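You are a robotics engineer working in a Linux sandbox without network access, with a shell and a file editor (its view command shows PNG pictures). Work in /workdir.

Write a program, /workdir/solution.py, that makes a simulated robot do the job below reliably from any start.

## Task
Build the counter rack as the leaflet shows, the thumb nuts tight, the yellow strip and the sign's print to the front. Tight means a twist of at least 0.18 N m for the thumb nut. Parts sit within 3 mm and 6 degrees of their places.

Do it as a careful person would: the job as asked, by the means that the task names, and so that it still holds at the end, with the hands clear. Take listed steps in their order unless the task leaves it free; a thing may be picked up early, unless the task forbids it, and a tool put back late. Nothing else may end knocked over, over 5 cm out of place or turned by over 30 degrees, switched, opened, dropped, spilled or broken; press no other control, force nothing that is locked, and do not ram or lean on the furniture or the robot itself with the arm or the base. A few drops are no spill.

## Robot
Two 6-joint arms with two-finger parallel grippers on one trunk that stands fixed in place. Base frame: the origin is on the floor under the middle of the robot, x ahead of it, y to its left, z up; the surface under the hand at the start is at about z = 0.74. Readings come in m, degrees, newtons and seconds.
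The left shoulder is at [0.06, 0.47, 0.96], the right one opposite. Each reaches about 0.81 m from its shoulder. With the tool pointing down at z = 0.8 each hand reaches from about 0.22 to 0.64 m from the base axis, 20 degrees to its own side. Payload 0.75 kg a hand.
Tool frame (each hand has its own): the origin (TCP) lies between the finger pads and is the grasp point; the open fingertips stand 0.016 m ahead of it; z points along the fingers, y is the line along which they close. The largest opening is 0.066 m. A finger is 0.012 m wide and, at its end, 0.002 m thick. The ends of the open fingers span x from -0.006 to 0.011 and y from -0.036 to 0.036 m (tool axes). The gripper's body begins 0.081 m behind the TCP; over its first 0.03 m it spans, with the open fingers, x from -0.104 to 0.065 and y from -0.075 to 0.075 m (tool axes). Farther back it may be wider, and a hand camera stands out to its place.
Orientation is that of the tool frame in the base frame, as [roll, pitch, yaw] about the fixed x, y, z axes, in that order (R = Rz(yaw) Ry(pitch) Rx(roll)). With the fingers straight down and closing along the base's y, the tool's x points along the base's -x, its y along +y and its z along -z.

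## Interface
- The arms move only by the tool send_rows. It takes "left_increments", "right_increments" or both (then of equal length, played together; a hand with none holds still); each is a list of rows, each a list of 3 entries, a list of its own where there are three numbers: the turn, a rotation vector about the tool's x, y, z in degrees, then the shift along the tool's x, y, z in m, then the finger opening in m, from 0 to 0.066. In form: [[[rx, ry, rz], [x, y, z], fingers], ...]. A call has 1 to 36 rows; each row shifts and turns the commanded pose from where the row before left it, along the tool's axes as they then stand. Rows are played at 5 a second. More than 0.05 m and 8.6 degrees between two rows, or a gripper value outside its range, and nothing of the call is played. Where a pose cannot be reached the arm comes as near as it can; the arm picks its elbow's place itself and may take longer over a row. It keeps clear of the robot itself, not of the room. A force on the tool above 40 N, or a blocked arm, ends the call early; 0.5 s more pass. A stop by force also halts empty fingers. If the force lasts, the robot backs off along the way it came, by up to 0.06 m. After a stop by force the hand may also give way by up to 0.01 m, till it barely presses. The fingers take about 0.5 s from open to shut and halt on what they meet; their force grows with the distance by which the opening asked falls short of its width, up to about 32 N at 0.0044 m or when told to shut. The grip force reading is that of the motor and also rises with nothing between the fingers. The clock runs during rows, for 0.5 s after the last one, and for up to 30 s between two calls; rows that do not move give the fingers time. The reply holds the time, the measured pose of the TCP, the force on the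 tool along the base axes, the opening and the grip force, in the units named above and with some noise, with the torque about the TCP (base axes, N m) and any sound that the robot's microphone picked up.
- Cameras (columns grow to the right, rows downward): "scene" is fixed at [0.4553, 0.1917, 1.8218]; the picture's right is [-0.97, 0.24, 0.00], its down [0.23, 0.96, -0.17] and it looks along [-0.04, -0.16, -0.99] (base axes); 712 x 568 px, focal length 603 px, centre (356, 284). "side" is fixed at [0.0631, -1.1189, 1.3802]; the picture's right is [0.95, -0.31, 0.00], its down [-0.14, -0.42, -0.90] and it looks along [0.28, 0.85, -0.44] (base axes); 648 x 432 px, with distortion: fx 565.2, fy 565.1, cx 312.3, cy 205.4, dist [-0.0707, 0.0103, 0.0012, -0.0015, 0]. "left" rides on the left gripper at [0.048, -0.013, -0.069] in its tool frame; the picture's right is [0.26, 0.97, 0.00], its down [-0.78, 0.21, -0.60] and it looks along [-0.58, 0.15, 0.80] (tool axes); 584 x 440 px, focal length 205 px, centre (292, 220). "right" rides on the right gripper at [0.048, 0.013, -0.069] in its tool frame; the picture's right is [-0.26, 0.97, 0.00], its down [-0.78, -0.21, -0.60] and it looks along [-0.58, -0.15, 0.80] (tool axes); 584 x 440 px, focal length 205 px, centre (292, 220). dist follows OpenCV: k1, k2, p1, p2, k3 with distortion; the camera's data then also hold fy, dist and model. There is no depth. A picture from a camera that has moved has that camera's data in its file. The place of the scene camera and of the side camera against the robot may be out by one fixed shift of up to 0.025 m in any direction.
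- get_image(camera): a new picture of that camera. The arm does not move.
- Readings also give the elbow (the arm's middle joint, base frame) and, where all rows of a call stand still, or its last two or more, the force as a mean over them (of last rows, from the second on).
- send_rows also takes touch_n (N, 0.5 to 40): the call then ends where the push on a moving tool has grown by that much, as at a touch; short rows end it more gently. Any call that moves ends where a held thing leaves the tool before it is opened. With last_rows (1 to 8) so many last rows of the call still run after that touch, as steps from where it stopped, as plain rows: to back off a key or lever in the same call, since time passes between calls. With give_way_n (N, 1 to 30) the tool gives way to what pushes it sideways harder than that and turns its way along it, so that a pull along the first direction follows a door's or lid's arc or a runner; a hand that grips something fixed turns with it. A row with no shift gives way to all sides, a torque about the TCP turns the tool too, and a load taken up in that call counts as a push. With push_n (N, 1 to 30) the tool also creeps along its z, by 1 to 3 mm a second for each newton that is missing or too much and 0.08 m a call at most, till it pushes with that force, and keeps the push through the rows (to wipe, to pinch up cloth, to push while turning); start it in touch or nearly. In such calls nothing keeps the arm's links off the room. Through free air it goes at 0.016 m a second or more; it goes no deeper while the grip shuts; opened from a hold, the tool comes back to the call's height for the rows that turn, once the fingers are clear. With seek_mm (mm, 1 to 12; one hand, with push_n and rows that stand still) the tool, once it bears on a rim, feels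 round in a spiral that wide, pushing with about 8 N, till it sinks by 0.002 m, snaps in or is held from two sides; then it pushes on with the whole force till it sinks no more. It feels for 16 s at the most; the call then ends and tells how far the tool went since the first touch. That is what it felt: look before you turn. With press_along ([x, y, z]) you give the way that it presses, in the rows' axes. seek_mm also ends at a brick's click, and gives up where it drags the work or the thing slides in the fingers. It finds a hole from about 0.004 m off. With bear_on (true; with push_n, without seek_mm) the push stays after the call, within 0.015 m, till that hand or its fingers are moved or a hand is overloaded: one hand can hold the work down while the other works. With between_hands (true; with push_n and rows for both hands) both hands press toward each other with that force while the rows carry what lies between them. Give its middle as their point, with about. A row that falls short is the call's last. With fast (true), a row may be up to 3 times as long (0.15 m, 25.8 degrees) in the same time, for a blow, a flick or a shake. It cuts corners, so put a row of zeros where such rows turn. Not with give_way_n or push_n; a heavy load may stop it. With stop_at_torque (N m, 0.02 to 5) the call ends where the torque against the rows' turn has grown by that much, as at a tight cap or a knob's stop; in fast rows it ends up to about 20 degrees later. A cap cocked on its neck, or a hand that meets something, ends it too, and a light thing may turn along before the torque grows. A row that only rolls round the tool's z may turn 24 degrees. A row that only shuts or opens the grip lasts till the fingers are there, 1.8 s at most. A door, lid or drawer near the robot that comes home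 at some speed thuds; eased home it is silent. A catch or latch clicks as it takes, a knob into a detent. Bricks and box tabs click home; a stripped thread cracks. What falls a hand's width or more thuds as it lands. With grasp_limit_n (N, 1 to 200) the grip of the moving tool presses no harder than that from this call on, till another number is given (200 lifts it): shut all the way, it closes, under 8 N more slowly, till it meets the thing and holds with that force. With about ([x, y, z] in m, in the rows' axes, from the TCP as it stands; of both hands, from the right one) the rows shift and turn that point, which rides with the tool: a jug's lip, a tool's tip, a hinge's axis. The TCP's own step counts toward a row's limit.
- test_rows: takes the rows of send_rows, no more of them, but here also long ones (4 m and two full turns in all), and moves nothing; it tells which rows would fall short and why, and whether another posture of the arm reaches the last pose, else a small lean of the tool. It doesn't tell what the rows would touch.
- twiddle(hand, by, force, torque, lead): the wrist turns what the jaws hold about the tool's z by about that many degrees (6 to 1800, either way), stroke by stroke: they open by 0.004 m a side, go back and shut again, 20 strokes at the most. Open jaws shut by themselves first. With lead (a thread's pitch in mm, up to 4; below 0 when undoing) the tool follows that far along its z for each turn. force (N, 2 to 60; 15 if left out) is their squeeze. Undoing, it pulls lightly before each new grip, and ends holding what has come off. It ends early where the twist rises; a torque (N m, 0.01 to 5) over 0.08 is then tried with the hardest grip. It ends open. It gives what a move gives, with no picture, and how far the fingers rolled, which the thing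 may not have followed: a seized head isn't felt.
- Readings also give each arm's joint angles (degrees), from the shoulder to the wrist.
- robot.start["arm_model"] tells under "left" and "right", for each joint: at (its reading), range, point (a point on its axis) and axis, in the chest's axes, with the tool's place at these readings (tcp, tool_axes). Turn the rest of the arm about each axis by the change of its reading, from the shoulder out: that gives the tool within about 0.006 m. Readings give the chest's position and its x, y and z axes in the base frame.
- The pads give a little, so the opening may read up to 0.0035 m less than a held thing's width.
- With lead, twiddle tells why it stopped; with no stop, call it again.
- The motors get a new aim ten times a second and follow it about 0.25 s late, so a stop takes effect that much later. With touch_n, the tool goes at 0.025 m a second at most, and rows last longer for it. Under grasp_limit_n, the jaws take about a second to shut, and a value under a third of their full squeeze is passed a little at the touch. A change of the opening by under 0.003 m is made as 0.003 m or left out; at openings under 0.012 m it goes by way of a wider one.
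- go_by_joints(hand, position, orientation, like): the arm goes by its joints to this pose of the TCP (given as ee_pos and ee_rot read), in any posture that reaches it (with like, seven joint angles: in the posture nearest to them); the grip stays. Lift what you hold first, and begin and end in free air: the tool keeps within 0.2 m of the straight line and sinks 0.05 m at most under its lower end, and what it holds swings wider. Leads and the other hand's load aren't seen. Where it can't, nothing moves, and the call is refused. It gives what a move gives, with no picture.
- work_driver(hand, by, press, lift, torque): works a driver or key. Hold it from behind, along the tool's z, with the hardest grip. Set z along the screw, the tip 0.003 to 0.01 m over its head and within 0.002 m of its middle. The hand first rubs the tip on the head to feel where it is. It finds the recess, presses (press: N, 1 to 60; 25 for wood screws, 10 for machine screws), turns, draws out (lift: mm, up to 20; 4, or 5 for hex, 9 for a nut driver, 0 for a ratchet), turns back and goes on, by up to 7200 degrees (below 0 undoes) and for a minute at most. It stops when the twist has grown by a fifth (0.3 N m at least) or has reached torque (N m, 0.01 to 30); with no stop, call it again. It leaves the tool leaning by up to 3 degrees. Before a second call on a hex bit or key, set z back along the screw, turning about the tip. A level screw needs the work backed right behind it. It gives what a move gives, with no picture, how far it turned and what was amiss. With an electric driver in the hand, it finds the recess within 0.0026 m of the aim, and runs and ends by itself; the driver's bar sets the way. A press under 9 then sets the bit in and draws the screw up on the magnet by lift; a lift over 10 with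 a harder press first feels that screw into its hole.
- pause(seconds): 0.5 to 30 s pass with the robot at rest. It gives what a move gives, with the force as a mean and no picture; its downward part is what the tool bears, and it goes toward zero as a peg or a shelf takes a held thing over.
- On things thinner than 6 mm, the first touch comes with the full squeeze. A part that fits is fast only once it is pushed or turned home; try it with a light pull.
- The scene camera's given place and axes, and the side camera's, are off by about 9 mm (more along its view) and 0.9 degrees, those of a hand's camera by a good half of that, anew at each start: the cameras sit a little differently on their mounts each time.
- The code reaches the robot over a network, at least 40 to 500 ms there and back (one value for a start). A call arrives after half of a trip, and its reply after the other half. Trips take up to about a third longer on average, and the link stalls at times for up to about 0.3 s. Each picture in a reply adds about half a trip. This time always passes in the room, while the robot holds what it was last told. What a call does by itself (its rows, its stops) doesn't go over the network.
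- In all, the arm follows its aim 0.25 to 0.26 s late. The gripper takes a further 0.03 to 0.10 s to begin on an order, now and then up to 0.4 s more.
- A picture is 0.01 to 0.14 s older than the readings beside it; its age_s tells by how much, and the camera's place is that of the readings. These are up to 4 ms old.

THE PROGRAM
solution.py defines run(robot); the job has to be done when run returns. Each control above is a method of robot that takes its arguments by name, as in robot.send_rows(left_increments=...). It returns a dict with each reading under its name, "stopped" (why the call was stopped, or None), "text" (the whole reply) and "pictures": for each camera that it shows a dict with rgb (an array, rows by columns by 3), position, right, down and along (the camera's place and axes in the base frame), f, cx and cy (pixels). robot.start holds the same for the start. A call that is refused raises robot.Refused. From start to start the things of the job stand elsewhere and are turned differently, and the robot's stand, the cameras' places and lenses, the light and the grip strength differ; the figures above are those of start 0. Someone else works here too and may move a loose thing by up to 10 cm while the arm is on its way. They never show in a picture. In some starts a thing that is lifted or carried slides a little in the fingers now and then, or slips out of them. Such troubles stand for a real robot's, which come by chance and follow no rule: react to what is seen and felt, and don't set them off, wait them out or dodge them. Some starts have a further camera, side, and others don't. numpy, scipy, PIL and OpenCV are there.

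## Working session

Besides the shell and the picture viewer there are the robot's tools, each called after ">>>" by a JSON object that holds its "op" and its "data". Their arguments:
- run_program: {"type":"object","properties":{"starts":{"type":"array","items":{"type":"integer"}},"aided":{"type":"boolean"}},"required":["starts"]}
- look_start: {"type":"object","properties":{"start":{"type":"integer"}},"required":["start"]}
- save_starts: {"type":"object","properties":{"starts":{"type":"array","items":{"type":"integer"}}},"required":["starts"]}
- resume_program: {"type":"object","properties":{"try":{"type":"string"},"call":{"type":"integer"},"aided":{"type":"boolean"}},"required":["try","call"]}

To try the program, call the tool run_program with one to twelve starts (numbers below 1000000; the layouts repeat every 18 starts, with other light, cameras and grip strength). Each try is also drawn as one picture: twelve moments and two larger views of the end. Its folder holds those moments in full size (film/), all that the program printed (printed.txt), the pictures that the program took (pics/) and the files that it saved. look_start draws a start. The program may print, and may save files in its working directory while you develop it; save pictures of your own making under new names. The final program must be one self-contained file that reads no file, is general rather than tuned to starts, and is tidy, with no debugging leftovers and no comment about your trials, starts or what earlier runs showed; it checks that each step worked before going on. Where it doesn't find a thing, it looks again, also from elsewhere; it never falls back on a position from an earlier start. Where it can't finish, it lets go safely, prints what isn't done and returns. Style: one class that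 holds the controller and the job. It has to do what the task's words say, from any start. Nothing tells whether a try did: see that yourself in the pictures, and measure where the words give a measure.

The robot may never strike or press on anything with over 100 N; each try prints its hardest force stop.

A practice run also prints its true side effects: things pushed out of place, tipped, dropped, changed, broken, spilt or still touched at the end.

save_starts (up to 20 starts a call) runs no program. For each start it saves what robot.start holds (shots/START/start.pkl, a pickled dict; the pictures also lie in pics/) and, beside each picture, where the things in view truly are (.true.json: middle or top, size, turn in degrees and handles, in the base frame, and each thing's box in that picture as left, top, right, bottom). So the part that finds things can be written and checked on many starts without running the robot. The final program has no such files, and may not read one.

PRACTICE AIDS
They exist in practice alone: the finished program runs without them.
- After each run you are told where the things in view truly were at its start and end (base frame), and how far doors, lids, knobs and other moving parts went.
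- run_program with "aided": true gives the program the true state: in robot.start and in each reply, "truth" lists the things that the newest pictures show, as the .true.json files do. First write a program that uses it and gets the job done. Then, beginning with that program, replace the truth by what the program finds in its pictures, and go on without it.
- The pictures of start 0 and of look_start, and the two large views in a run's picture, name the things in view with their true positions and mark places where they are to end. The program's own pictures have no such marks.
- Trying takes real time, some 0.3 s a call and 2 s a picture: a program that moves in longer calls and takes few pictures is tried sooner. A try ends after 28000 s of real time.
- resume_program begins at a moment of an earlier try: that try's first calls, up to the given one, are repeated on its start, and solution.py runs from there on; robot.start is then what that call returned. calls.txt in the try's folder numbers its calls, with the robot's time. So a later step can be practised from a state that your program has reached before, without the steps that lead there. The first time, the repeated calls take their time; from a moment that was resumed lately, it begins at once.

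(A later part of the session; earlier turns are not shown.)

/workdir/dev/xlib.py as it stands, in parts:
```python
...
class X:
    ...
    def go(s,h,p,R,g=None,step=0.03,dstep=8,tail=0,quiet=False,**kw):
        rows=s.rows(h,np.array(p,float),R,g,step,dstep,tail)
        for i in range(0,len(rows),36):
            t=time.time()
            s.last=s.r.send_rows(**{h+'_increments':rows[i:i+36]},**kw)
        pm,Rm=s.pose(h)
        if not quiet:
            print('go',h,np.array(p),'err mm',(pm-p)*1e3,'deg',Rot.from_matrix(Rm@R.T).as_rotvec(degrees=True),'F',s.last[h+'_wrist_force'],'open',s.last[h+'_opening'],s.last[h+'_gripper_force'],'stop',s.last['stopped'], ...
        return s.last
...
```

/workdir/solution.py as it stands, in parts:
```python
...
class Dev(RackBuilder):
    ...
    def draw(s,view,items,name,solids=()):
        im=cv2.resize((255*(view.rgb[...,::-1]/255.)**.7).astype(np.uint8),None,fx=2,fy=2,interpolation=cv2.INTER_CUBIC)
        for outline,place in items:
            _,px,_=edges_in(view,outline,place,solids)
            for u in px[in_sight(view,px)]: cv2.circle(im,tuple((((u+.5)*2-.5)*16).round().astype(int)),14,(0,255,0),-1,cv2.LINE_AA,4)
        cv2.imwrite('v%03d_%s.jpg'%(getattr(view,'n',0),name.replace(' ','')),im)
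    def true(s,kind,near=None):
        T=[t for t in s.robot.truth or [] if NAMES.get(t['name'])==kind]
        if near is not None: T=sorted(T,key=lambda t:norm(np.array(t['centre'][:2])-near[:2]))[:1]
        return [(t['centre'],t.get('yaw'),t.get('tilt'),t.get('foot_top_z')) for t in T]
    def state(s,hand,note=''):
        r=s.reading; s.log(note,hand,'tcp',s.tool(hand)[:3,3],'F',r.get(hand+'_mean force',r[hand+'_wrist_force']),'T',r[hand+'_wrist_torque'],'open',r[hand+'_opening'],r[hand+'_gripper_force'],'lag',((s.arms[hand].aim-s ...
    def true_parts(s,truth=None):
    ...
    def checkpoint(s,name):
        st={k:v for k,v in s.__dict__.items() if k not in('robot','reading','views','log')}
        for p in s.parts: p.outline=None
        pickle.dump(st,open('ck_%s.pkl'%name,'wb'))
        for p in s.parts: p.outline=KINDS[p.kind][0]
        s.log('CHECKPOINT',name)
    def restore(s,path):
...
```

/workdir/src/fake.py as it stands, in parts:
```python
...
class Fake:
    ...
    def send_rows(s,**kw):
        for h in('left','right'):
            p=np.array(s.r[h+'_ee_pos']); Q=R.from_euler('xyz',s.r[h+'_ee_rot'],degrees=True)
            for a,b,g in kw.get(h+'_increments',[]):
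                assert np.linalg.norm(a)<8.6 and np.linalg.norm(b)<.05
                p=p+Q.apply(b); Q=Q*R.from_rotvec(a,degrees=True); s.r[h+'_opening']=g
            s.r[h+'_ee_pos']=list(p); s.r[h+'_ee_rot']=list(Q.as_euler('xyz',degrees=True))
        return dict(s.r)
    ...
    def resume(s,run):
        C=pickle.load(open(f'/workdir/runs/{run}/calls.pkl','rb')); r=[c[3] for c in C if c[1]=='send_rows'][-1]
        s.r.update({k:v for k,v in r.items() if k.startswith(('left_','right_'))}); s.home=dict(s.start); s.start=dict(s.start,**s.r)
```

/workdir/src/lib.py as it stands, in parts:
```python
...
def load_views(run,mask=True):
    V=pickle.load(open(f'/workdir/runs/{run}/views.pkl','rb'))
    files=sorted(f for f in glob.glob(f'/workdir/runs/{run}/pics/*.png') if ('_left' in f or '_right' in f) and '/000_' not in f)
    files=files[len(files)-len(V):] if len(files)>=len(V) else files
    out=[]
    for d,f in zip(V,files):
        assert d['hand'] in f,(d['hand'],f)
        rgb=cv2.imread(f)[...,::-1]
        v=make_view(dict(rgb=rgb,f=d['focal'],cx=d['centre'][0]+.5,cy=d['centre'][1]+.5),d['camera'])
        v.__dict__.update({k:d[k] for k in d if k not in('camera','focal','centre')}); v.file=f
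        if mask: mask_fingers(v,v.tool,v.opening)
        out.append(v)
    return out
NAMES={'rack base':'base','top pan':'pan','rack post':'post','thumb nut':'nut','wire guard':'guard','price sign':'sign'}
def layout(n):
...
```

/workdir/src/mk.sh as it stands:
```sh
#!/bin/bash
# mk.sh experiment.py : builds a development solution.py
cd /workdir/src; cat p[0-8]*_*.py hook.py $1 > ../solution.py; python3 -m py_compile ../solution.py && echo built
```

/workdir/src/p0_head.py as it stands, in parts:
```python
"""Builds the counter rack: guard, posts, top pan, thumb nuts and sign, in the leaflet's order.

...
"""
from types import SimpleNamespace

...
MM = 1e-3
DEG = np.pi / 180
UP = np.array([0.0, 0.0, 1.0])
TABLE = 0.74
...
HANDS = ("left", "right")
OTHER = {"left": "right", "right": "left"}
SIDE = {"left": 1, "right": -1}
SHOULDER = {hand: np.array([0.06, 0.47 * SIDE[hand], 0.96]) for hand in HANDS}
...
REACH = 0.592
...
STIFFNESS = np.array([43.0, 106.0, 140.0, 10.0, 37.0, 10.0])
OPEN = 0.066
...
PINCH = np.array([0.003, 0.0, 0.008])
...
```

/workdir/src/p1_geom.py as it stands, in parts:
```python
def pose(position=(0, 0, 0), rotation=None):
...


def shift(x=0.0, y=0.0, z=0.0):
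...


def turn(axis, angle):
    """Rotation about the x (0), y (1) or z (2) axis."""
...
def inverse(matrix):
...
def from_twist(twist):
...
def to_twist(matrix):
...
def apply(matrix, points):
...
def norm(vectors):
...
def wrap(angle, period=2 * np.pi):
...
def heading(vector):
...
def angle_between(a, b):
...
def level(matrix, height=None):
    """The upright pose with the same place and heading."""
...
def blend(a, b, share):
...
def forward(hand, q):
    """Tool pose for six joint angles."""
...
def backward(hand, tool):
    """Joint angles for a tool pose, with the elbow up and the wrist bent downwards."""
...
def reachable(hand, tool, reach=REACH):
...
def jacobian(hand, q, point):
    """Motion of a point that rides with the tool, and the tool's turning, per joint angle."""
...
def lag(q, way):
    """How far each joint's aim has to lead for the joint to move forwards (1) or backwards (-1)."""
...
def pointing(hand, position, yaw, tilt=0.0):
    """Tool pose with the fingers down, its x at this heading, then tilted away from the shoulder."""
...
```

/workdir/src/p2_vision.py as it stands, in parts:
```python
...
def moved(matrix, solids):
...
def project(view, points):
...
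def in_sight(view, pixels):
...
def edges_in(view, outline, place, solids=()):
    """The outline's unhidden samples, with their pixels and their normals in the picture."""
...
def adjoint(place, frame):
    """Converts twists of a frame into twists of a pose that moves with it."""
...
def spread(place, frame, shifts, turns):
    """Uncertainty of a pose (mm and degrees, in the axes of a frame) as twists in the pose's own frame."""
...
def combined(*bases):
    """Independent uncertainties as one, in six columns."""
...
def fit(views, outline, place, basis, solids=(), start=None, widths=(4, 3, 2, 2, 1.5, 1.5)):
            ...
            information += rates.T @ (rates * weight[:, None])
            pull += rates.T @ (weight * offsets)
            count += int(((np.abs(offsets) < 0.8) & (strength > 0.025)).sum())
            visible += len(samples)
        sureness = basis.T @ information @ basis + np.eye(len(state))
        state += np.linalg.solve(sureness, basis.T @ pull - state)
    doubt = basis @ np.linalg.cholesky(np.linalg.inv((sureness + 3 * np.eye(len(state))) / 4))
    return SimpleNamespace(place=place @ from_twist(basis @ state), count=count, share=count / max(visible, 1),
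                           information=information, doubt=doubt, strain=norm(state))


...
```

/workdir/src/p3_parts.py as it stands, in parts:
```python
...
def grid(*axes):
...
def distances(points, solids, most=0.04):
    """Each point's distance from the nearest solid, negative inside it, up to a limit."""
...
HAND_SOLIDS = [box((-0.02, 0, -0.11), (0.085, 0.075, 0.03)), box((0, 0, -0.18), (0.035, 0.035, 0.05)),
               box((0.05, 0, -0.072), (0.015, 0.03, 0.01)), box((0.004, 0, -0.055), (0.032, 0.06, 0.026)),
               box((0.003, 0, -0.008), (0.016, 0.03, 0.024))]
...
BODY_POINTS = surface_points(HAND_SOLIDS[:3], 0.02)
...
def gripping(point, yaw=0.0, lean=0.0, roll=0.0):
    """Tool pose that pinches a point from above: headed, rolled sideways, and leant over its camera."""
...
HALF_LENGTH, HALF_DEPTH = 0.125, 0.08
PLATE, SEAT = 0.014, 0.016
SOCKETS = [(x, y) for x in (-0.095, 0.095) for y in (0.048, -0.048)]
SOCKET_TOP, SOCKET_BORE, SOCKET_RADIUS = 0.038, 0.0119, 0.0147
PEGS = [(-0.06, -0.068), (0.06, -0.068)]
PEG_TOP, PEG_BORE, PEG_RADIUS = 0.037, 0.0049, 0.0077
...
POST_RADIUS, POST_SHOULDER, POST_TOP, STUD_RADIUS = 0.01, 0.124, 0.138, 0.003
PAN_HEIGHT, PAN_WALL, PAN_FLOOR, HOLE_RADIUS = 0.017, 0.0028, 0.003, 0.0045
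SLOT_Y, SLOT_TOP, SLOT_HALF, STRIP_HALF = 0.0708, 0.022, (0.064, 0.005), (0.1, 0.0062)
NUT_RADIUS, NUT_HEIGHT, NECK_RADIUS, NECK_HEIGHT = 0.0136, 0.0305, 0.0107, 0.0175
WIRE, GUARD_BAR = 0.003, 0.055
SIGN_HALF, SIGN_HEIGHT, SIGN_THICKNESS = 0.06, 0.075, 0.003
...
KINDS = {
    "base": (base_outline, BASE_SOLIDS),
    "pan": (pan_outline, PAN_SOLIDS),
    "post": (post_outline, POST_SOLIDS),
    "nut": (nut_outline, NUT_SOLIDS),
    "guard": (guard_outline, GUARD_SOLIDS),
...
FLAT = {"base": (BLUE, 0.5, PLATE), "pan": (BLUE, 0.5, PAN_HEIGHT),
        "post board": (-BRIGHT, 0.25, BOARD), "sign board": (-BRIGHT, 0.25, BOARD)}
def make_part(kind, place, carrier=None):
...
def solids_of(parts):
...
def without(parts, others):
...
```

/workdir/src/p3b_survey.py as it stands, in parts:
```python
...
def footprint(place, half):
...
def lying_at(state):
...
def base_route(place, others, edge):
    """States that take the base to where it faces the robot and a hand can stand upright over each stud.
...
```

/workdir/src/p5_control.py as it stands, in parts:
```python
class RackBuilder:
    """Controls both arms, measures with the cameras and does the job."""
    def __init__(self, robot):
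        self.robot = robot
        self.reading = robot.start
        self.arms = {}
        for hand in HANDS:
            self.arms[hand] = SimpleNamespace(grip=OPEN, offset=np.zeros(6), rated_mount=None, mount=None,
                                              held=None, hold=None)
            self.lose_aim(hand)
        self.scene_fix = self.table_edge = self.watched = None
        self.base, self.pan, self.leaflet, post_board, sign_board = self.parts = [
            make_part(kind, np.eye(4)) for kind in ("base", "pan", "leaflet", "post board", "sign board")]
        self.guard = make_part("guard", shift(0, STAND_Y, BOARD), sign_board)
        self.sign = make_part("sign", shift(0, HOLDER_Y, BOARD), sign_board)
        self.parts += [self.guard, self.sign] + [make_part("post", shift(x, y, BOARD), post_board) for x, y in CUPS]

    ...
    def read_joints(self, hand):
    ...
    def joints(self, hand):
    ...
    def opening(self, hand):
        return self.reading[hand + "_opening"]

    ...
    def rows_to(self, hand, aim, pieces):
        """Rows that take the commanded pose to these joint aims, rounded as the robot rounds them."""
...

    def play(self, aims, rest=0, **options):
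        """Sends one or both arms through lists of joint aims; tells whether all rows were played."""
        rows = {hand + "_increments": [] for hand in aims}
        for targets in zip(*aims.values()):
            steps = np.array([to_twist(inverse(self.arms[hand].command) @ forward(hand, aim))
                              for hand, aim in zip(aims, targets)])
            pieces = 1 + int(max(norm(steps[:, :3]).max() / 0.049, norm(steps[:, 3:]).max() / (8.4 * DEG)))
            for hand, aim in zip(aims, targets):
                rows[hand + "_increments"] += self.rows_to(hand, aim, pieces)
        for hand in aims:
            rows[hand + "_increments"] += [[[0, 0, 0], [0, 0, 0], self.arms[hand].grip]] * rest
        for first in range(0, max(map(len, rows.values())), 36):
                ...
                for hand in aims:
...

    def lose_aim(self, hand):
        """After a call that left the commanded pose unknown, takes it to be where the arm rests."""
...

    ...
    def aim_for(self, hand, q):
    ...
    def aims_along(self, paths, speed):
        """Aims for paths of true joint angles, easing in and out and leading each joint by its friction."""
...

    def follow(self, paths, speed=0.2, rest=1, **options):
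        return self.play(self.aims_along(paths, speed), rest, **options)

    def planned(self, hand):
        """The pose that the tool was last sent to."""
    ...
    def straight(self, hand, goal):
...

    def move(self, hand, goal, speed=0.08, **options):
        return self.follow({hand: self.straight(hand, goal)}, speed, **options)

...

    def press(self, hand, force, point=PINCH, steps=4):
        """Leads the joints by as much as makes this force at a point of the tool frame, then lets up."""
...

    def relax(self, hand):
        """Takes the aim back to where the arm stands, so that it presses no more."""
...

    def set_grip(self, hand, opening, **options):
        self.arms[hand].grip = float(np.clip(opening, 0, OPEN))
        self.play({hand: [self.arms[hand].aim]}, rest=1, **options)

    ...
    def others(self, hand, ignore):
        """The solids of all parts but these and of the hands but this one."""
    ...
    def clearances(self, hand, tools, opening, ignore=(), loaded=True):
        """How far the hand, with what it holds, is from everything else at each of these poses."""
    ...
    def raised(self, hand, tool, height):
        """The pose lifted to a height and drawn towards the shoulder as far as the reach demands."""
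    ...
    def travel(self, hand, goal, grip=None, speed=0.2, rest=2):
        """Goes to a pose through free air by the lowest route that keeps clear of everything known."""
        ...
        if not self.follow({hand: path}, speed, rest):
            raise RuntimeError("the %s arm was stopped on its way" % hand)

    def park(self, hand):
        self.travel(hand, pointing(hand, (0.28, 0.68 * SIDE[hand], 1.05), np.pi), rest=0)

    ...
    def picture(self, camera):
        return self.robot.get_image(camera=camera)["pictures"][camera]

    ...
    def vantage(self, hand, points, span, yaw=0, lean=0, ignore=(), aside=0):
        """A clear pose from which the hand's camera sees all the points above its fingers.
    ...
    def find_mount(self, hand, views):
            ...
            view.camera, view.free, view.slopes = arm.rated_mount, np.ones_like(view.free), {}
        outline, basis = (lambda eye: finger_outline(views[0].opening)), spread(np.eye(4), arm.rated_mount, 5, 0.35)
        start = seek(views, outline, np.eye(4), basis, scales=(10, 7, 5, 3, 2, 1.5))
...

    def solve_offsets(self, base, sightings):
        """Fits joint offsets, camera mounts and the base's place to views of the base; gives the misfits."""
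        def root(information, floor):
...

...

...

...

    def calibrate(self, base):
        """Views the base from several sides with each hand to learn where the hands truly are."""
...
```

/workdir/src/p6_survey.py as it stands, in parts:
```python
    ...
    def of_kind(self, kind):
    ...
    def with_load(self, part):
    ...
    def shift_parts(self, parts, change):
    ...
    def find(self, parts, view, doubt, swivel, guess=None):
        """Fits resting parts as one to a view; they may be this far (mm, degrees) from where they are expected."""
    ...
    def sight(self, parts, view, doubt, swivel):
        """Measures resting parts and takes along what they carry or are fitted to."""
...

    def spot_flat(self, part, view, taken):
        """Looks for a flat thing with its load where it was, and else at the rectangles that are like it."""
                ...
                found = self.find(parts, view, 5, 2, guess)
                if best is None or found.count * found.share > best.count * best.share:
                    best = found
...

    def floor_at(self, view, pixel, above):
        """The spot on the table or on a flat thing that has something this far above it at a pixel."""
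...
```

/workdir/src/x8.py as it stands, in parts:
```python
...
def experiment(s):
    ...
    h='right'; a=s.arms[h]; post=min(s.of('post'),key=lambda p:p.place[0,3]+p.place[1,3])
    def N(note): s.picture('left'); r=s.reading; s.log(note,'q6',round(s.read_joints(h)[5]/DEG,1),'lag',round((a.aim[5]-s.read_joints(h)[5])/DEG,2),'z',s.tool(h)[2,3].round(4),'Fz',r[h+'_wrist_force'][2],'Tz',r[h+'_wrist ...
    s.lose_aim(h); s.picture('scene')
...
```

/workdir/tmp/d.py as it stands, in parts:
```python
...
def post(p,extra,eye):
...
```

View /workdir/tmp/a.png

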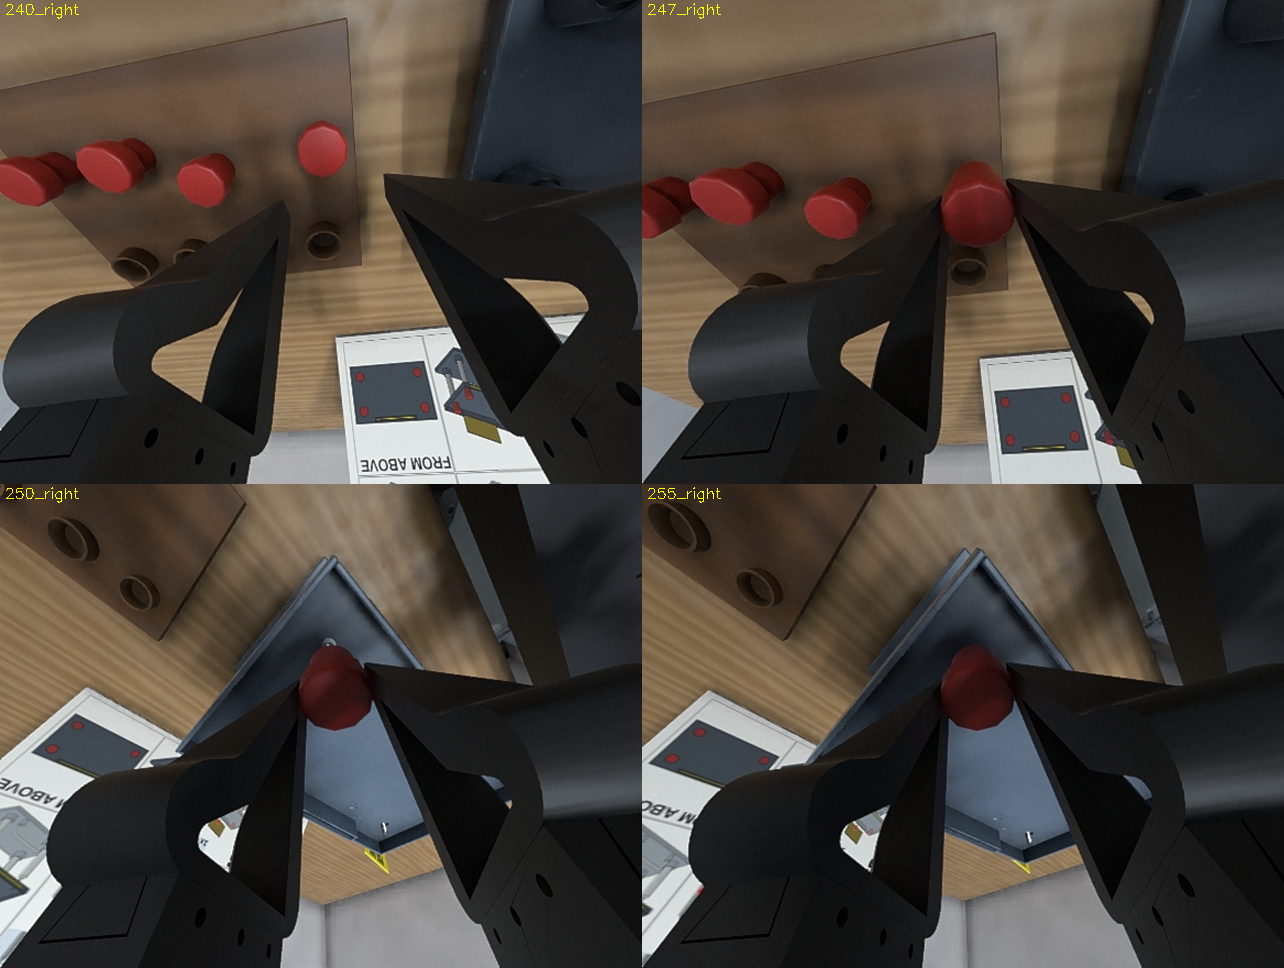

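```bash
cd /workdir; ls runs/017_start4/pics/ | tail -32 | tr '\n' ' '; python3 tools_m.py tmp/a.png 3 6 runs/017_start4/pics/250_right.png@265,110,335,170 runs/017_start4/pics/250_right.png@310,280,380,340 runs/017_start4/pics/251_left.png@230,40,300,100; cp tmp/a.png tmp/b.png; python3 tools_m.py tmp/a.png 2 1.1 runs/017_start4/pics/251_left.png $(ls runs/013_start4/pics/*right.png | tail -1)
```

```text
247_right.json 247_right.png 250_right.json 250_right.png 251_left.json 251_left.png 255_right.json 255_right.png 256_left.json 256_left.png 260_right.json 260_right.png 261_left.json 261_left.png 263_left.json 263_left.png 265_left.json 265_left.png 267_left.json 267_left.png 270_left.json 270_left.png 271_right.json 271_right.png 274_left.json 274_left.png 275_right.json 275_right.png 277_left.json 277_left.png 278_right.json 278_right.png 
```

View /workdir/tmp/b.png

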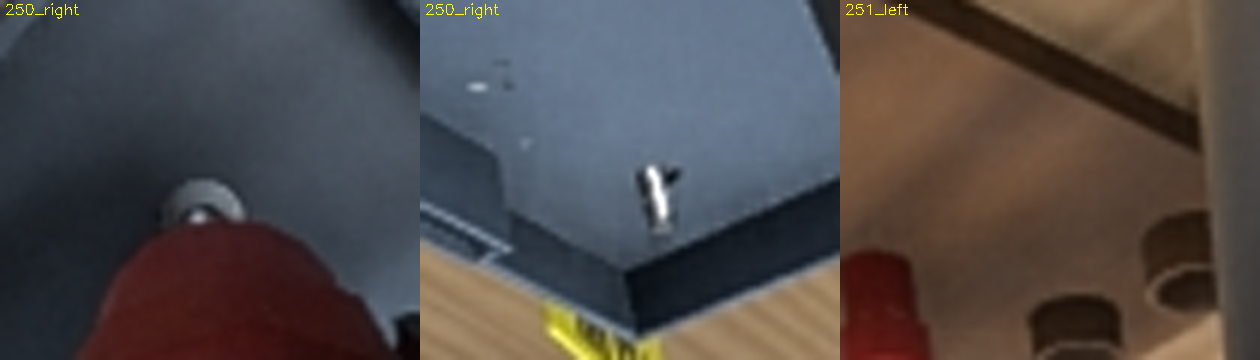

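```bash
cd /workdir/src; cat > p4_styles.py <<'E'


def tipped(angles, height):
    """Turns about the x axis at a height."""
    return np.array([shift(z=height) @ turn(0, angle * DEG) @ shift(z=-height) for angle in angles])


# How each part is handled: its grips with their costs; the turns that leave it the same, and those that it
# may be taken in; the fingers' opening; the height from which it is viewed and to which it is lifted; its
# play in the fingers (mm, degrees); its feet, and how high they are above their seats when they enter.
AS_IT_IS = np.eye(4)[None]
ROUND = np.array([turn(2, angle * DEG) for angle in range(0, 360, 15)])
NUT_GRIP = gripping((PINCH[0], 0, 0.025))
STYLES = {
    "guard": SimpleNamespace(
        grips=[(0, gripping((0, 0, GUARD_BAR), yaw, lean * DEG, roll * DEG))
               for yaw in (0, np.pi) for lean in (0, -10, 10) for roll in (0, -6, 6, -12, 12)],
        spins=AS_IT_IS, takes=AS_IT_IS, opening=0.024, hover=0.07, lift=0.04, play=((2, 0.5, 1), (2, 1, 1)),
        feet=np.array([(x, 0, 0) for x, _ in PEGS]), entry=PEG_TOP - SEAT),
    "post": SimpleNamespace(
        grips=[(0, gripping((0, 0, 0.11 - max(0, lean - 30) * MM), 0, lean * DEG)) for lean in range(0, 70, 5)],
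        spins=ROUND, takes=ROUND, opening=0.038, hover=0.06, lift=0.03, play=((1, 0.4, 1), (1, 1.5, 0.5)),
        feet=np.zeros((1, 3)), entry=SOCKET_TOP - SEAT),
    "pan": SimpleNamespace(
        grips=[(0, gripping((0, PAN_WALL / 2 - HALF_DEPTH, 0.0115), yaw, lean * DEG))
               for yaw in (0, np.pi) for lean in (0, -10, 10)],
        spins=AS_IT_IS, takes=tipped((0, -5, 5, -10), 0), opening=0.024, hover=0.08, lift=0.05,
        play=((2, 1, 2), (5, 2, 1.5)), feet=np.array([(x, y, 0) for x, y in SOCKETS]),
        entry=POST_TOP - POST_SHOULDER),
    "nut": SimpleNamespace(
        grips=[(0.2 * (lean < 0), gripping((0, 0, 0.024 if abs(lean) < 110 else 0.006), 0, lean * DEG))
               for lean in range(-175, 180, 5)],
        spins=ROUND, takes=ROUND, opening=0.042, hover=0.05, lift=0.035, play=((1.5, 0.5, 1), (1.5, 2, 0.5)),
        feet=np.zeros((1, 3)), entry=0.004),
    "sign": SimpleNamespace(
        grips=[(10 * abs(x), gripping((x, 0, 0.066), yaw, lean * DEG))
               for x in (0, -0.03, 0.03) for yaw in (0, np.pi) for lean in (0, -12, 12, -24, 24, -34, 34)],
        spins=AS_IT_IS, takes=tipped((0, -4, 4, -8, 8, -11, 11), 0.01), opening=0.034, hover=0.06, lift=0.035,
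        play=((2, 0.5, 1.5), (2, 2, 1)), feet=np.array([(-SIGN_HALF, 0, 0), (SIGN_HALF, 0, 0)]),
        entry=SLOT_TOP - PAN_FLOOR),
}
STYLES["pan"].takes = shift(y=-HALF_DEPTH) @ STYLES["pan"].takes @ shift(y=HALF_DEPTH)


def tilt_of(place):
    return angle_between(place[:3, 2], UP)


def flat_side_up(place):
    """The same round part, spun so that its y axis is level."""
    return place @ turn(2, heading(place[2, :2])) if tilt_of(place) > 10 * DEG else place


def resting_poses(spot, radius, height):
    """The ways in which a round part may rest at a spot: upright, on its head, or on its side."""
    lying = [pose(spot + radius * UP) @ turn(2, yaw * DEG) @ turn(1, -np.pi / 2) @ shift(z=-height / 2)
             for yaw in range(0, 360, 30)]
    return [pose(spot), pose(spot + height * UP) @ turn(0, np.pi)] + lying
E
python3 - <<'E'
def sub(f,a,b,n=1):
    s=open(f).read(); assert a in s,(f,a); open(f,'w').write(s.replace(a,b,n))
f='p5_control.py'; s=open(f).read()
a=s.index('    def play(self'); b=s.index('    def lose_aim')
s=s[:a]+'''    def rows_along(self, aims):
        """Rows that take one or both arms through lists of joint aims."""
        rows = {hand: [] for hand in aims}
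        for targets in zip(*aims.values()):
            steps = np.array([to_twist(inverse(self.arms[hand].command) @ forward(hand, aim))
                              for hand, aim in zip(aims, targets)])
            pieces = 1 + int(max(norm(steps[:, :3]).max() / 0.049, norm(steps[:, 3:]).max() / (8.4 * DEG)))
            for hand, aim in zip(aims, targets):
                rows[hand] += self.rows_to(hand, aim, pieces)
        return rows

    def rows_still(self, hand, count, opening=None):
        """Rows that leave the arm at rest and may open or shut the fingers."""
        arm = self.arms[hand]
        arm.grip = arm.grip if opening is None else opening
        return [[[0, 0, 0], [0, 0, 0], arm.grip]] * count

    def rows_roll(self, hand, angle, step):
        """Rows that only roll the tool, in steps of at most this size."""
        arm, count = self.arms[hand], 1 + int(abs(angle) / step)
        degrees = round(float(angle / count / DEG), 2)
        rolled = np.eye(6)[5] * count * degrees * DEG
        arm.command, arm.aim, arm.goal = arm.command @ turn(2, rolled[5]), arm.aim + rolled, arm.goal + rolled
        return [[[0, 0, degrees], [0, 0, 0], arm.grip]] * count

    def send(self, rows, **options):
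        """Plays each hand's rows and tells whether they got to their end; a stop not asked for is a fault."""
        for first in range(0, max(map(len, rows.values())), 36):
            chunk, played = {hand + "_increments": part[first:first + 36] for hand, part in rows.items()}, False
            try:
                self.reading = self.robot.send_rows(**chunk, **options)
                stop = self.reading["stopped"] or ""
                played = not stop and not any("out of reach" in key for key in self.reading)
            finally:
                for hand in () if played else rows:
                    self.lose_aim(hand)
            if "left the tool" in stop:
                for hand in rows:
                    if hand + " hand" in stop or len(rows) == 1:
                        self.lose_part(hand)
            if stop and not ("stop_at_torque" in options and "torque" in stop):
                raise RuntimeError(stop)
            if not played:
                return False
        return True

    def play(self, aims, rest=0):
        return self.send({hand: rows + self.rows_still(hand, rest) for hand, rows in self.rows_along(aims).items()})

'''+s[b:]
a=s.index('    def press(self'); b=s.index('    def relax')
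s=s[:a]+'''    def pressing_aim(self, hand, force):
        """The aim that leads the joints by as much as makes the tool press with this force."""
        arm = self.arms[hand]
        lead = jacobian(hand, arm.goal, self.planned(hand)[:3, 3])[:3].T @ force / STIFFNESS
        return arm.goal - arm.offset + lag(arm.goal, np.clip(lead / (0.3 * DEG), -1, 1)) + arm.bias + lead

'''+s[b:]
s=s.replace('''    def follow(self, paths, speed=0.2, rest=1, **options):
        return self.play(self.aims_along(paths, speed), rest, **options)''','''    def follow(self, paths, speed=0.2, rest=1):
        return self.play(self.aims_along(paths, speed), rest)''')
s=s.replace('''    def move(self, hand, goal, speed=0.08, **options):
        return self.follow({hand: self.straight(hand, goal)}, speed, **options)''','''    def move(self, hand, goal, speed=0.08, rest=1):
        return self.follow({hand: self.straight(hand, goal)}, speed, rest)

    def rise(self, hand, height, speed=0.08):
        self.move(hand, self.raised(hand, self.planned(hand), self.planned(hand)[2, 3] + height), speed)''')
s=s.replace('''    def set_grip(self, hand, opening, **options):
        self.arms[hand].grip = float(np.clip(opening, 0, OPEN))
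        self.play({hand: [self.arms[hand].aim]}, rest=1, **options)''','''    def set_grip(self, hand, opening):
        self.send({hand: self.rows_still(hand, 2, opening)})''')
s=s.replace('''            raise RuntimeError("the %s arm was stopped on its way" % hand)

    def park(self, hand):
        self.travel(hand, pointing(hand, (0.28, 0.68 * SIDE[hand], 1.05), np.pi), rest=0)''','''            raise RuntimeError("the %s arm fell short on its way" % hand)

    def park(self, hand):
        aside = pointing(hand, (0.3, 0.68 * SIDE[hand], 1.05), np.pi)
        if norm(to_twist(inverse(aside) @ self.tool(hand))[:3]) > 0.04:
            self.travel(hand, aside, rest=0)

    def make_room(self, hand, spot):
        """Parks the other hand if it is near a spot where this one is to work."""
        if norm((self.tool(OTHER[hand])[:3, 3] - spot)[:2]) < 0.36:
            self.park(OTHER[hand])''')
open(f,'w').write(s)
sub('p2_vision.py','information=information, doubt=doubt, strain=norm(state))','information=information, doubt=doubt, strain=norm(state), merit=count ** 2 / max(visible, 1))')
sub('p6_survey.py','found.count * found.share > best.count * best.share','found.merit > best.merit')
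E
cat >> p6_survey.py <<'E'

    def nearer_hand(self, part):
        return min(HANDS, key=lambda hand: norm(part.place[:3, 3] - SHOULDER[hand]))

    def close_look(self, part, span, lean, aside=0):
        """A view of a part from the hand that is nearer to it."""
        hand, middle = self.nearer_hand(part), apply(part.place, part.points.mean(0))
        self.make_room(hand, middle)
        self.travel(hand, self.vantage(hand, middle, span, 0, lean, self.with_load(part), aside), OPEN)
        return self.look(hand)

    def examine(self, part):
        """Takes a close look at a flat thing or the sign, to measure it and to tell its front from its rear."""
        if part.examined:
            return
        parts, view = self.with_load(part), self.close_look(part, 0.22, 32)
        found = max((self.find(parts, view, 6, 2, part.place @ turn(2, yaw)) for yaw in (0, np.pi)),
                    key=lambda option: option.merit)
        if not found.seen:
            raise RuntimeError("the %s isn't where it was" % part.kind)
        self.shift_parts(parts, found.change)
        part.examined = True

    def examine_nut(self, nut):
        """Looks at a nut from above and from the side to learn how it lies."""
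        if nut.examined:
            return
        views = [self.close_look(nut, 0.15, 8), self.close_look(nut, 0.15, 40, 50)]
        middle, options = apply(nut.place, (0, 0, NUT_HEIGHT / 2)), []
        spot = self.floor_at(views[0], project(views[0], middle), NUT_HEIGHT / 2)
        for guess in resting_poses(spot, NUT_RADIUS, NUT_HEIGHT):
            centre = pose(apply(guess, (0, 0, NUT_HEIGHT / 2)))
            turns = (8, 8, 12) if abs(guess[2, 2]) < 0.5 else (0.5, 0.5, 0)
            fits = [locate([view], nut.outline, guess, spread(guess, centre, (5, 5, 2.5), turns),
                           self.others(view.hand, [nut])) for view in views]
            axes = [found.place[:3, 2] for found in fits]
            options.append((sum(found.share for found in fits) - angle_between(*axes) - 0.1 * (turns[0] > 1),
                            blend(fits[0].place, fits[1].place, 0.5)))
        score, place = max(options, key=lambda option: option[0])
        if score < 0.9:
            self.parts = without(self.parts, [nut])
            raise RuntimeError("a nut isn't where it was")
        nut.place, nut.examined = place, True
E
cat > p7_hands.py <<'E'

    # ---------------------------------------------------------------- handling

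    def stance(self, hand, places, grip, opening, rise, ignore, limit=np.inf):
        """Of the places that a part may have, the best one for this grip, with its cost.

        The hand has to be clear of other things there and able to rise.
        """
        tools, best = places @ grip, (limit, None)
        leans = np.arccos(np.clip(-tools[:, 2, 2], -1, 1)) / (30 * DEG) + 4 * np.abs(tools[:, 2, 1])
        for index in np.argsort(leans, kind="stable"):
            if leans[index] >= min(best[0], 2.4):
                break
            q = backward(hand, tools[index])
            cost = leans[index] + 0.3 * (q[5] / np.pi) ** 2 + 0.3 * q[3] ** 2
            lifted = [shift(z=z) @ tools[index] for z in (0, rise / 2, rise)]
            if cost < best[0] and all(reachable(hand, tool) for tool in lifted):
                lifted += [self.raised(hand, tools[index], tools[index][2, 3] + z) for z in (0.06, 0.12)]
                gaps = self.clearances(hand, lifted, opening, [OTHER[hand], *ignore], loaded=False)
                cost += 30 * np.maximum(0, 0.015 - gaps).sum()
                if gaps.min() > 2 * MM and cost < best[0]:
                    best = cost, places[index]
        return best if best[1] is not None else (np.inf, None)

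    def choose_grip(self, hands, part, seats, rise, grips=None):
        """The hand and the grip that suit both the part's place and one of the seats, or None."""
        style, best = STYLES[part.kind], SimpleNamespace(cost=np.inf, hand=None)
        takes = (flat_side_up(part.place) if style.spins is ROUND else part.place) @ style.takes
        puts = np.concatenate([seat @ style.spins for seat in seats])
        options = [(cost, np.arccos(np.clip(-(takes @ grip)[:, 2, 2].min(), -1, 1)) / (30 * DEG),
                    np.arccos(np.clip(-(puts @ grip)[:, 2, 2].min(), -1, 1)) / (30 * DEG), grip)
                   for cost, grip in grips or style.grips]
        for cost, least_take, least_put, grip in sorted(options, key=lambda option: sum(option[:3])):
            for hand in hands:
                if cost + least_take + least_put >= best.cost or max(least_take, least_put) > 2.4:
                    break
                taking, take = self.stance(hand, takes, grip, style.opening, style.lift, [part],
                                           best.cost - cost - least_put)
                if take is not None:
                    putting, put = self.stance(hand, puts, grip, style.opening, rise, [part], best.cost - cost - taking)
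                    if put is not None:
                        best = SimpleNamespace(cost=cost + taking + putting, hand=hand, grip=grip, seat=put,
                                               take=inverse(part.place) @ take)
        return best if best.hand else None

    def pick(self, part, choice):
        """Takes a part with the chosen grip, lifts it and checks how it sits in the fingers."""
        hand, arm, style = choice.hand, self.arms[choice.hand], STYLES[part.kind]
        tool = part.place @ choice.take @ choice.grip
        self.make_room(hand, tool[:3, 3])
        self.travel(hand, self.raised(hand, tool, tool[2, 3] + style.hover), style.opening)
        found = self.find([part], self.look(hand), 3.5, 0 if style.spins is ROUND and part.place[2, 2] > 0.9 else 2)
        if not found.seen:
            part.examined = False
            raise RuntimeError("the %s isn't where it was" % part.kind)
        part.place = found.place
        tool = part.place @ choice.take @ choice.grip
        self.move(hand, shift(z=0.012) @ tool)
        self.settle(hand, shift(z=0.012) @ tool, across=MM)
        self.move(hand, tool, 0.04)
        local = inverse(self.tool(hand)) @ part.place @ choice.take
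        self.set_grip(hand, 0)
        arm.held, arm.hold = part, shift(y=-apply(local, apply(choice.grip, PINCH))[1]) @ local
        part.carrier = None
        self.rise(hand, style.lift, 0.05)
        self.check_hold(hand, self.look(hand), 1.5)

    def lose_part(self, hand):
        """Notes that the fingers no longer hold their part, which will have to be looked for."""
        part, self.arms[hand].held = self.arms[hand].held, None
        if part is not None:
            part.examined = False
            if part.kind == "nut":
                self.parts = without(self.parts, [part])

    def check_hold(self, hand, view, wide=1.0):
        """Measures with the hand's own camera how the held part sits in the fingers; gives the doubt left."""
        arm, fits = self.arms[hand], []
        guess = view.tool @ arm.hold
        basis = spread(guess, view.tool @ pose(PINCH), *STYLES[arm.held.kind].play)
        for scale in (wide, 4):
            fits.append(locate([view], arm.held.outline, guess, scale * basis, self.others(hand, [arm.held])))
            if fits[-1].share > 0.55:
                break
        found = max(fits, key=lambda option: option.merit - option.strain)
        if found.count < 15 or found.share < 0.4:
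            return 2 * basis
        arm.hold = inverse(view.tool) @ found.place
        return found.doubt

    def post_watcher(self, hand, rack, seat):
        """Brings the other hand to where its camera sees the held part go onto its seat, if there is such a place."""
        arm, watcher, self.watched = self.arms[hand], OTHER[hand], None
        entry = STYLES[arm.held.kind].entry
        low, high = arm.held.points.min(0), arm.held.points.max(0)
        corners = apply(seat, grid((low[0], high[0]), (low[1], high[1]), (entry + 0.01, high[2] + entry + 0.01)))
        ghosts = [make_part("hand", shift(z=z) @ seat @ inverse(arm.hold)) for z in (0, entry + 0.04)]
        self.parts += ghosts
        try:
            goal = self.vantage(watcher, corners[corners[:, 1] * SIDE[watcher] >= corners[:, 1].mean() * SIDE[watcher]],
                                0.2, 0, 40, [arm.held, hand])
        except RuntimeError:
            return
        finally:
            self.parts = without(self.parts, ghosts)
        self.travel(watcher, goal, OPEN)
        found = self.find(rack, self.look(watcher), 6, 2)
        if not found.seen:
            raise RuntimeError("the rack isn't where it was")
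        self.watched = found.place

    def watch(self, rack, part, doubt):
        """Measures with the watching hand's camera where a part is against the rack; gives its twist, or None."""
        view = self.look(self.watcher)
        reference = self.find(rack, view, 1.5, 0.5, self.watched)
        if not reference.seen:
            raise RuntimeError("the rack isn't where it was")
        self.watched, screens = reference.place, moved(reference.change, self.others(view.hand, [part]))
        found = locate([view], part.outline, reference.change @ part.place, doubt, screens)
        if found.count >= 15 and found.share >= 0.4:
            return to_twist(inverse(reference.change @ part.place) @ found.place)
        return None

    def measure(self, hand, rack, doubt):
        """Updates how the held part sits in the fingers and where the rack is, from one or both cameras."""
        arm, view = self.arms[hand], self.look(hand)
        own = self.check_hold(hand, view)
        found, part = self.sight(rack, view, doubt, doubt / 4), arm.held
        part.place = self.tool(hand) @ arm.hold
        if self.watched is not None:
            own = combined(own, spread(part.place, part.place, 0.4, 0.4))
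            both = combined(own, adjoint(part.place, found.place) @ found.doubt, spread(part.place, part.place, 0.5, 0.1))
            twist = self.watch(rack, part, both)
            if twist is not None:
                seen_at = part.place @ from_twist(twist)
                arm.hold = arm.hold @ from_twist(own @ own.T @ np.linalg.solve(both @ both.T, twist))
                part.place = self.tool(hand) @ arm.hold
                self.shift_parts(self.with_load(self.base), part.place @ inverse(seen_at))
                return
        if not found.seen:
            raise RuntimeError("the %s can't be seen against the rack" % part.kind)

    def miss(self, part, seat):
        """How far a part's feet are beside and above their places, and how far it is tilted."""
        feet, local = STYLES[part.kind].feet, inverse(seat) @ part.place
        offsets = apply(local, feet) - feet
        return norm(offsets[:, :2]).max(), offsets[:, 2].max(), tilt_of(local)

    def insert(self, hand, rack, local):
        """Lowers the held part onto its seat, which is given in the frame of the rack's first part."""
        arm, part = self.arms[hand], self.arms[hand].held
        style = STYLES[part.kind]

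        def over(height):
            return shift(z=height) @ rack[0].place @ local @ inverse(arm.hold)

        high = self.raised(hand, over(style.entry + 0.01), over(style.entry + 0.03)[2, 3])
        self.travel(hand, high)
        for _ in range(4):
            self.measure(hand, rack, 4)
            for _ in range(4):
                self.move(hand, over(style.entry + 0.005), 0.05)
                self.settle(hand, over(style.entry + 0.005), arm.hold[:3, 3], angle=0.5 * DEG)
                self.measure(hand, rack, 1.5)
                beside, _, tilt = self.miss(part, rack[0].place @ local)
                if beside < 1.1 * MM and tilt < tilt_of(local) + 1.5 * DEG:
                    break
            start = self.planned(hand)
            for depth in sorted({min(0.014, style.entry + 0.007), style.entry + 0.007}):
                self.move(hand, shift(z=-depth) @ start, 0.03, rest=2)
                if self.tool(hand)[2, 3] > start[2, 3] - depth + 0.005:
                    break
            self.measure(hand, rack, 1.5)
            _, above, tilt = self.miss(part, rack[0].place @ local)
            if above < 2.5 * MM and tilt < tilt_of(local) + 2.5 * DEG:
                return
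            self.move(hand, self.raised(hand, start, start[2, 3] + 0.015), 0.05)
        raise RuntimeError("the %s doesn't go into its place" % part.kind)

    def let_go(self, hand):
        arm = self.arms[hand]
        self.relax(hand)
        part, arm.held = arm.held, None
        part.place = self.tool(hand) @ arm.hold
        self.set_grip(hand, STYLES[part.kind].opening)
        self.rise(hand, 0.05)

    def set_down(self, hand, seat):
        """Puts the held part down on a flat spot."""
        arm, part = self.arms[hand], self.arms[hand].held
        tool = seat @ inverse(arm.hold)
        self.make_room(hand, seat[:3, 3])
        self.travel(hand, self.raised(hand, tool, tool[2, 3] + 0.03))
        self.check_hold(hand, self.look(hand))
        self.move(hand, shift(z=0.012) @ seat @ inverse(arm.hold))
        self.move(hand, shift(z=-0.005) @ seat @ inverse(arm.hold), 0.03, rest=2)
        self.let_go(hand)
        part.place, part.examined = seat, False

    def free_spots(self, part, room):
        """Spots on the table and in the fitted pan with this much room round them."""
        spots = grid(self.table_edge + np.arange(0.09, 0.35, 0.06), np.arange(-0.56, 0.57, 0.07), [TABLE])
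        solids = [solid for other in without(self.parts, [part])
                  for solid in footprint(other.place @ other.solids[0].frame, other.solids[0].half)]
        spots = spots[distances(spots, solids, 1) > room]
        if self.pan.fitted and room < 0.05:
            inside = apply(self.pan.place, grid((-0.04, 0, 0.04), (-0.035, 0.015), [PAN_FLOOR]))
            nuts = solids_of(without(self.of_kind("nut"), [part]))
            spots = np.vstack([inside[distances(inside, nuts, 1) > 0.035], spots])
        return spots
E
cat > p8_job.py <<'E'

    # ---------------------------------------------------------------- placing the base

    def pin(self, hand, place, socket):
        """The tool pose that has the shut fingers in a socket of the base, or None if it is out of reach."""
        spot = apply(place, (*socket, SOCKET_TOP - MM))
        for tilt in (6, 10, 14, 18, 22):
            tool = pointing(hand, spot, np.pi, tilt * DEG) @ pose(-PINCH)
            if reachable(hand, shift(z=0.015) @ tool, REACH - 0.008):
                return tool
        return None

    def choose_pins(self, places):
        """A socket for each hand, so that they can take the base through as many of these places as may be."""
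        tools, best = {}, (1, None)
        for hand in HANDS:
            for socket in SOCKETS:
                path = list(takewhile(lambda tool: tool is not None, (self.pin(hand, p, socket) for p in places)))
                gaps = self.clearances(hand, path, 0, [self.base, OTHER[hand]]) if path else []
                tools[hand, socket] = path[:int(np.cumprod(np.greater(gaps, 0.008)).sum())]
        for pair in permutations(SOCKETS, 2):
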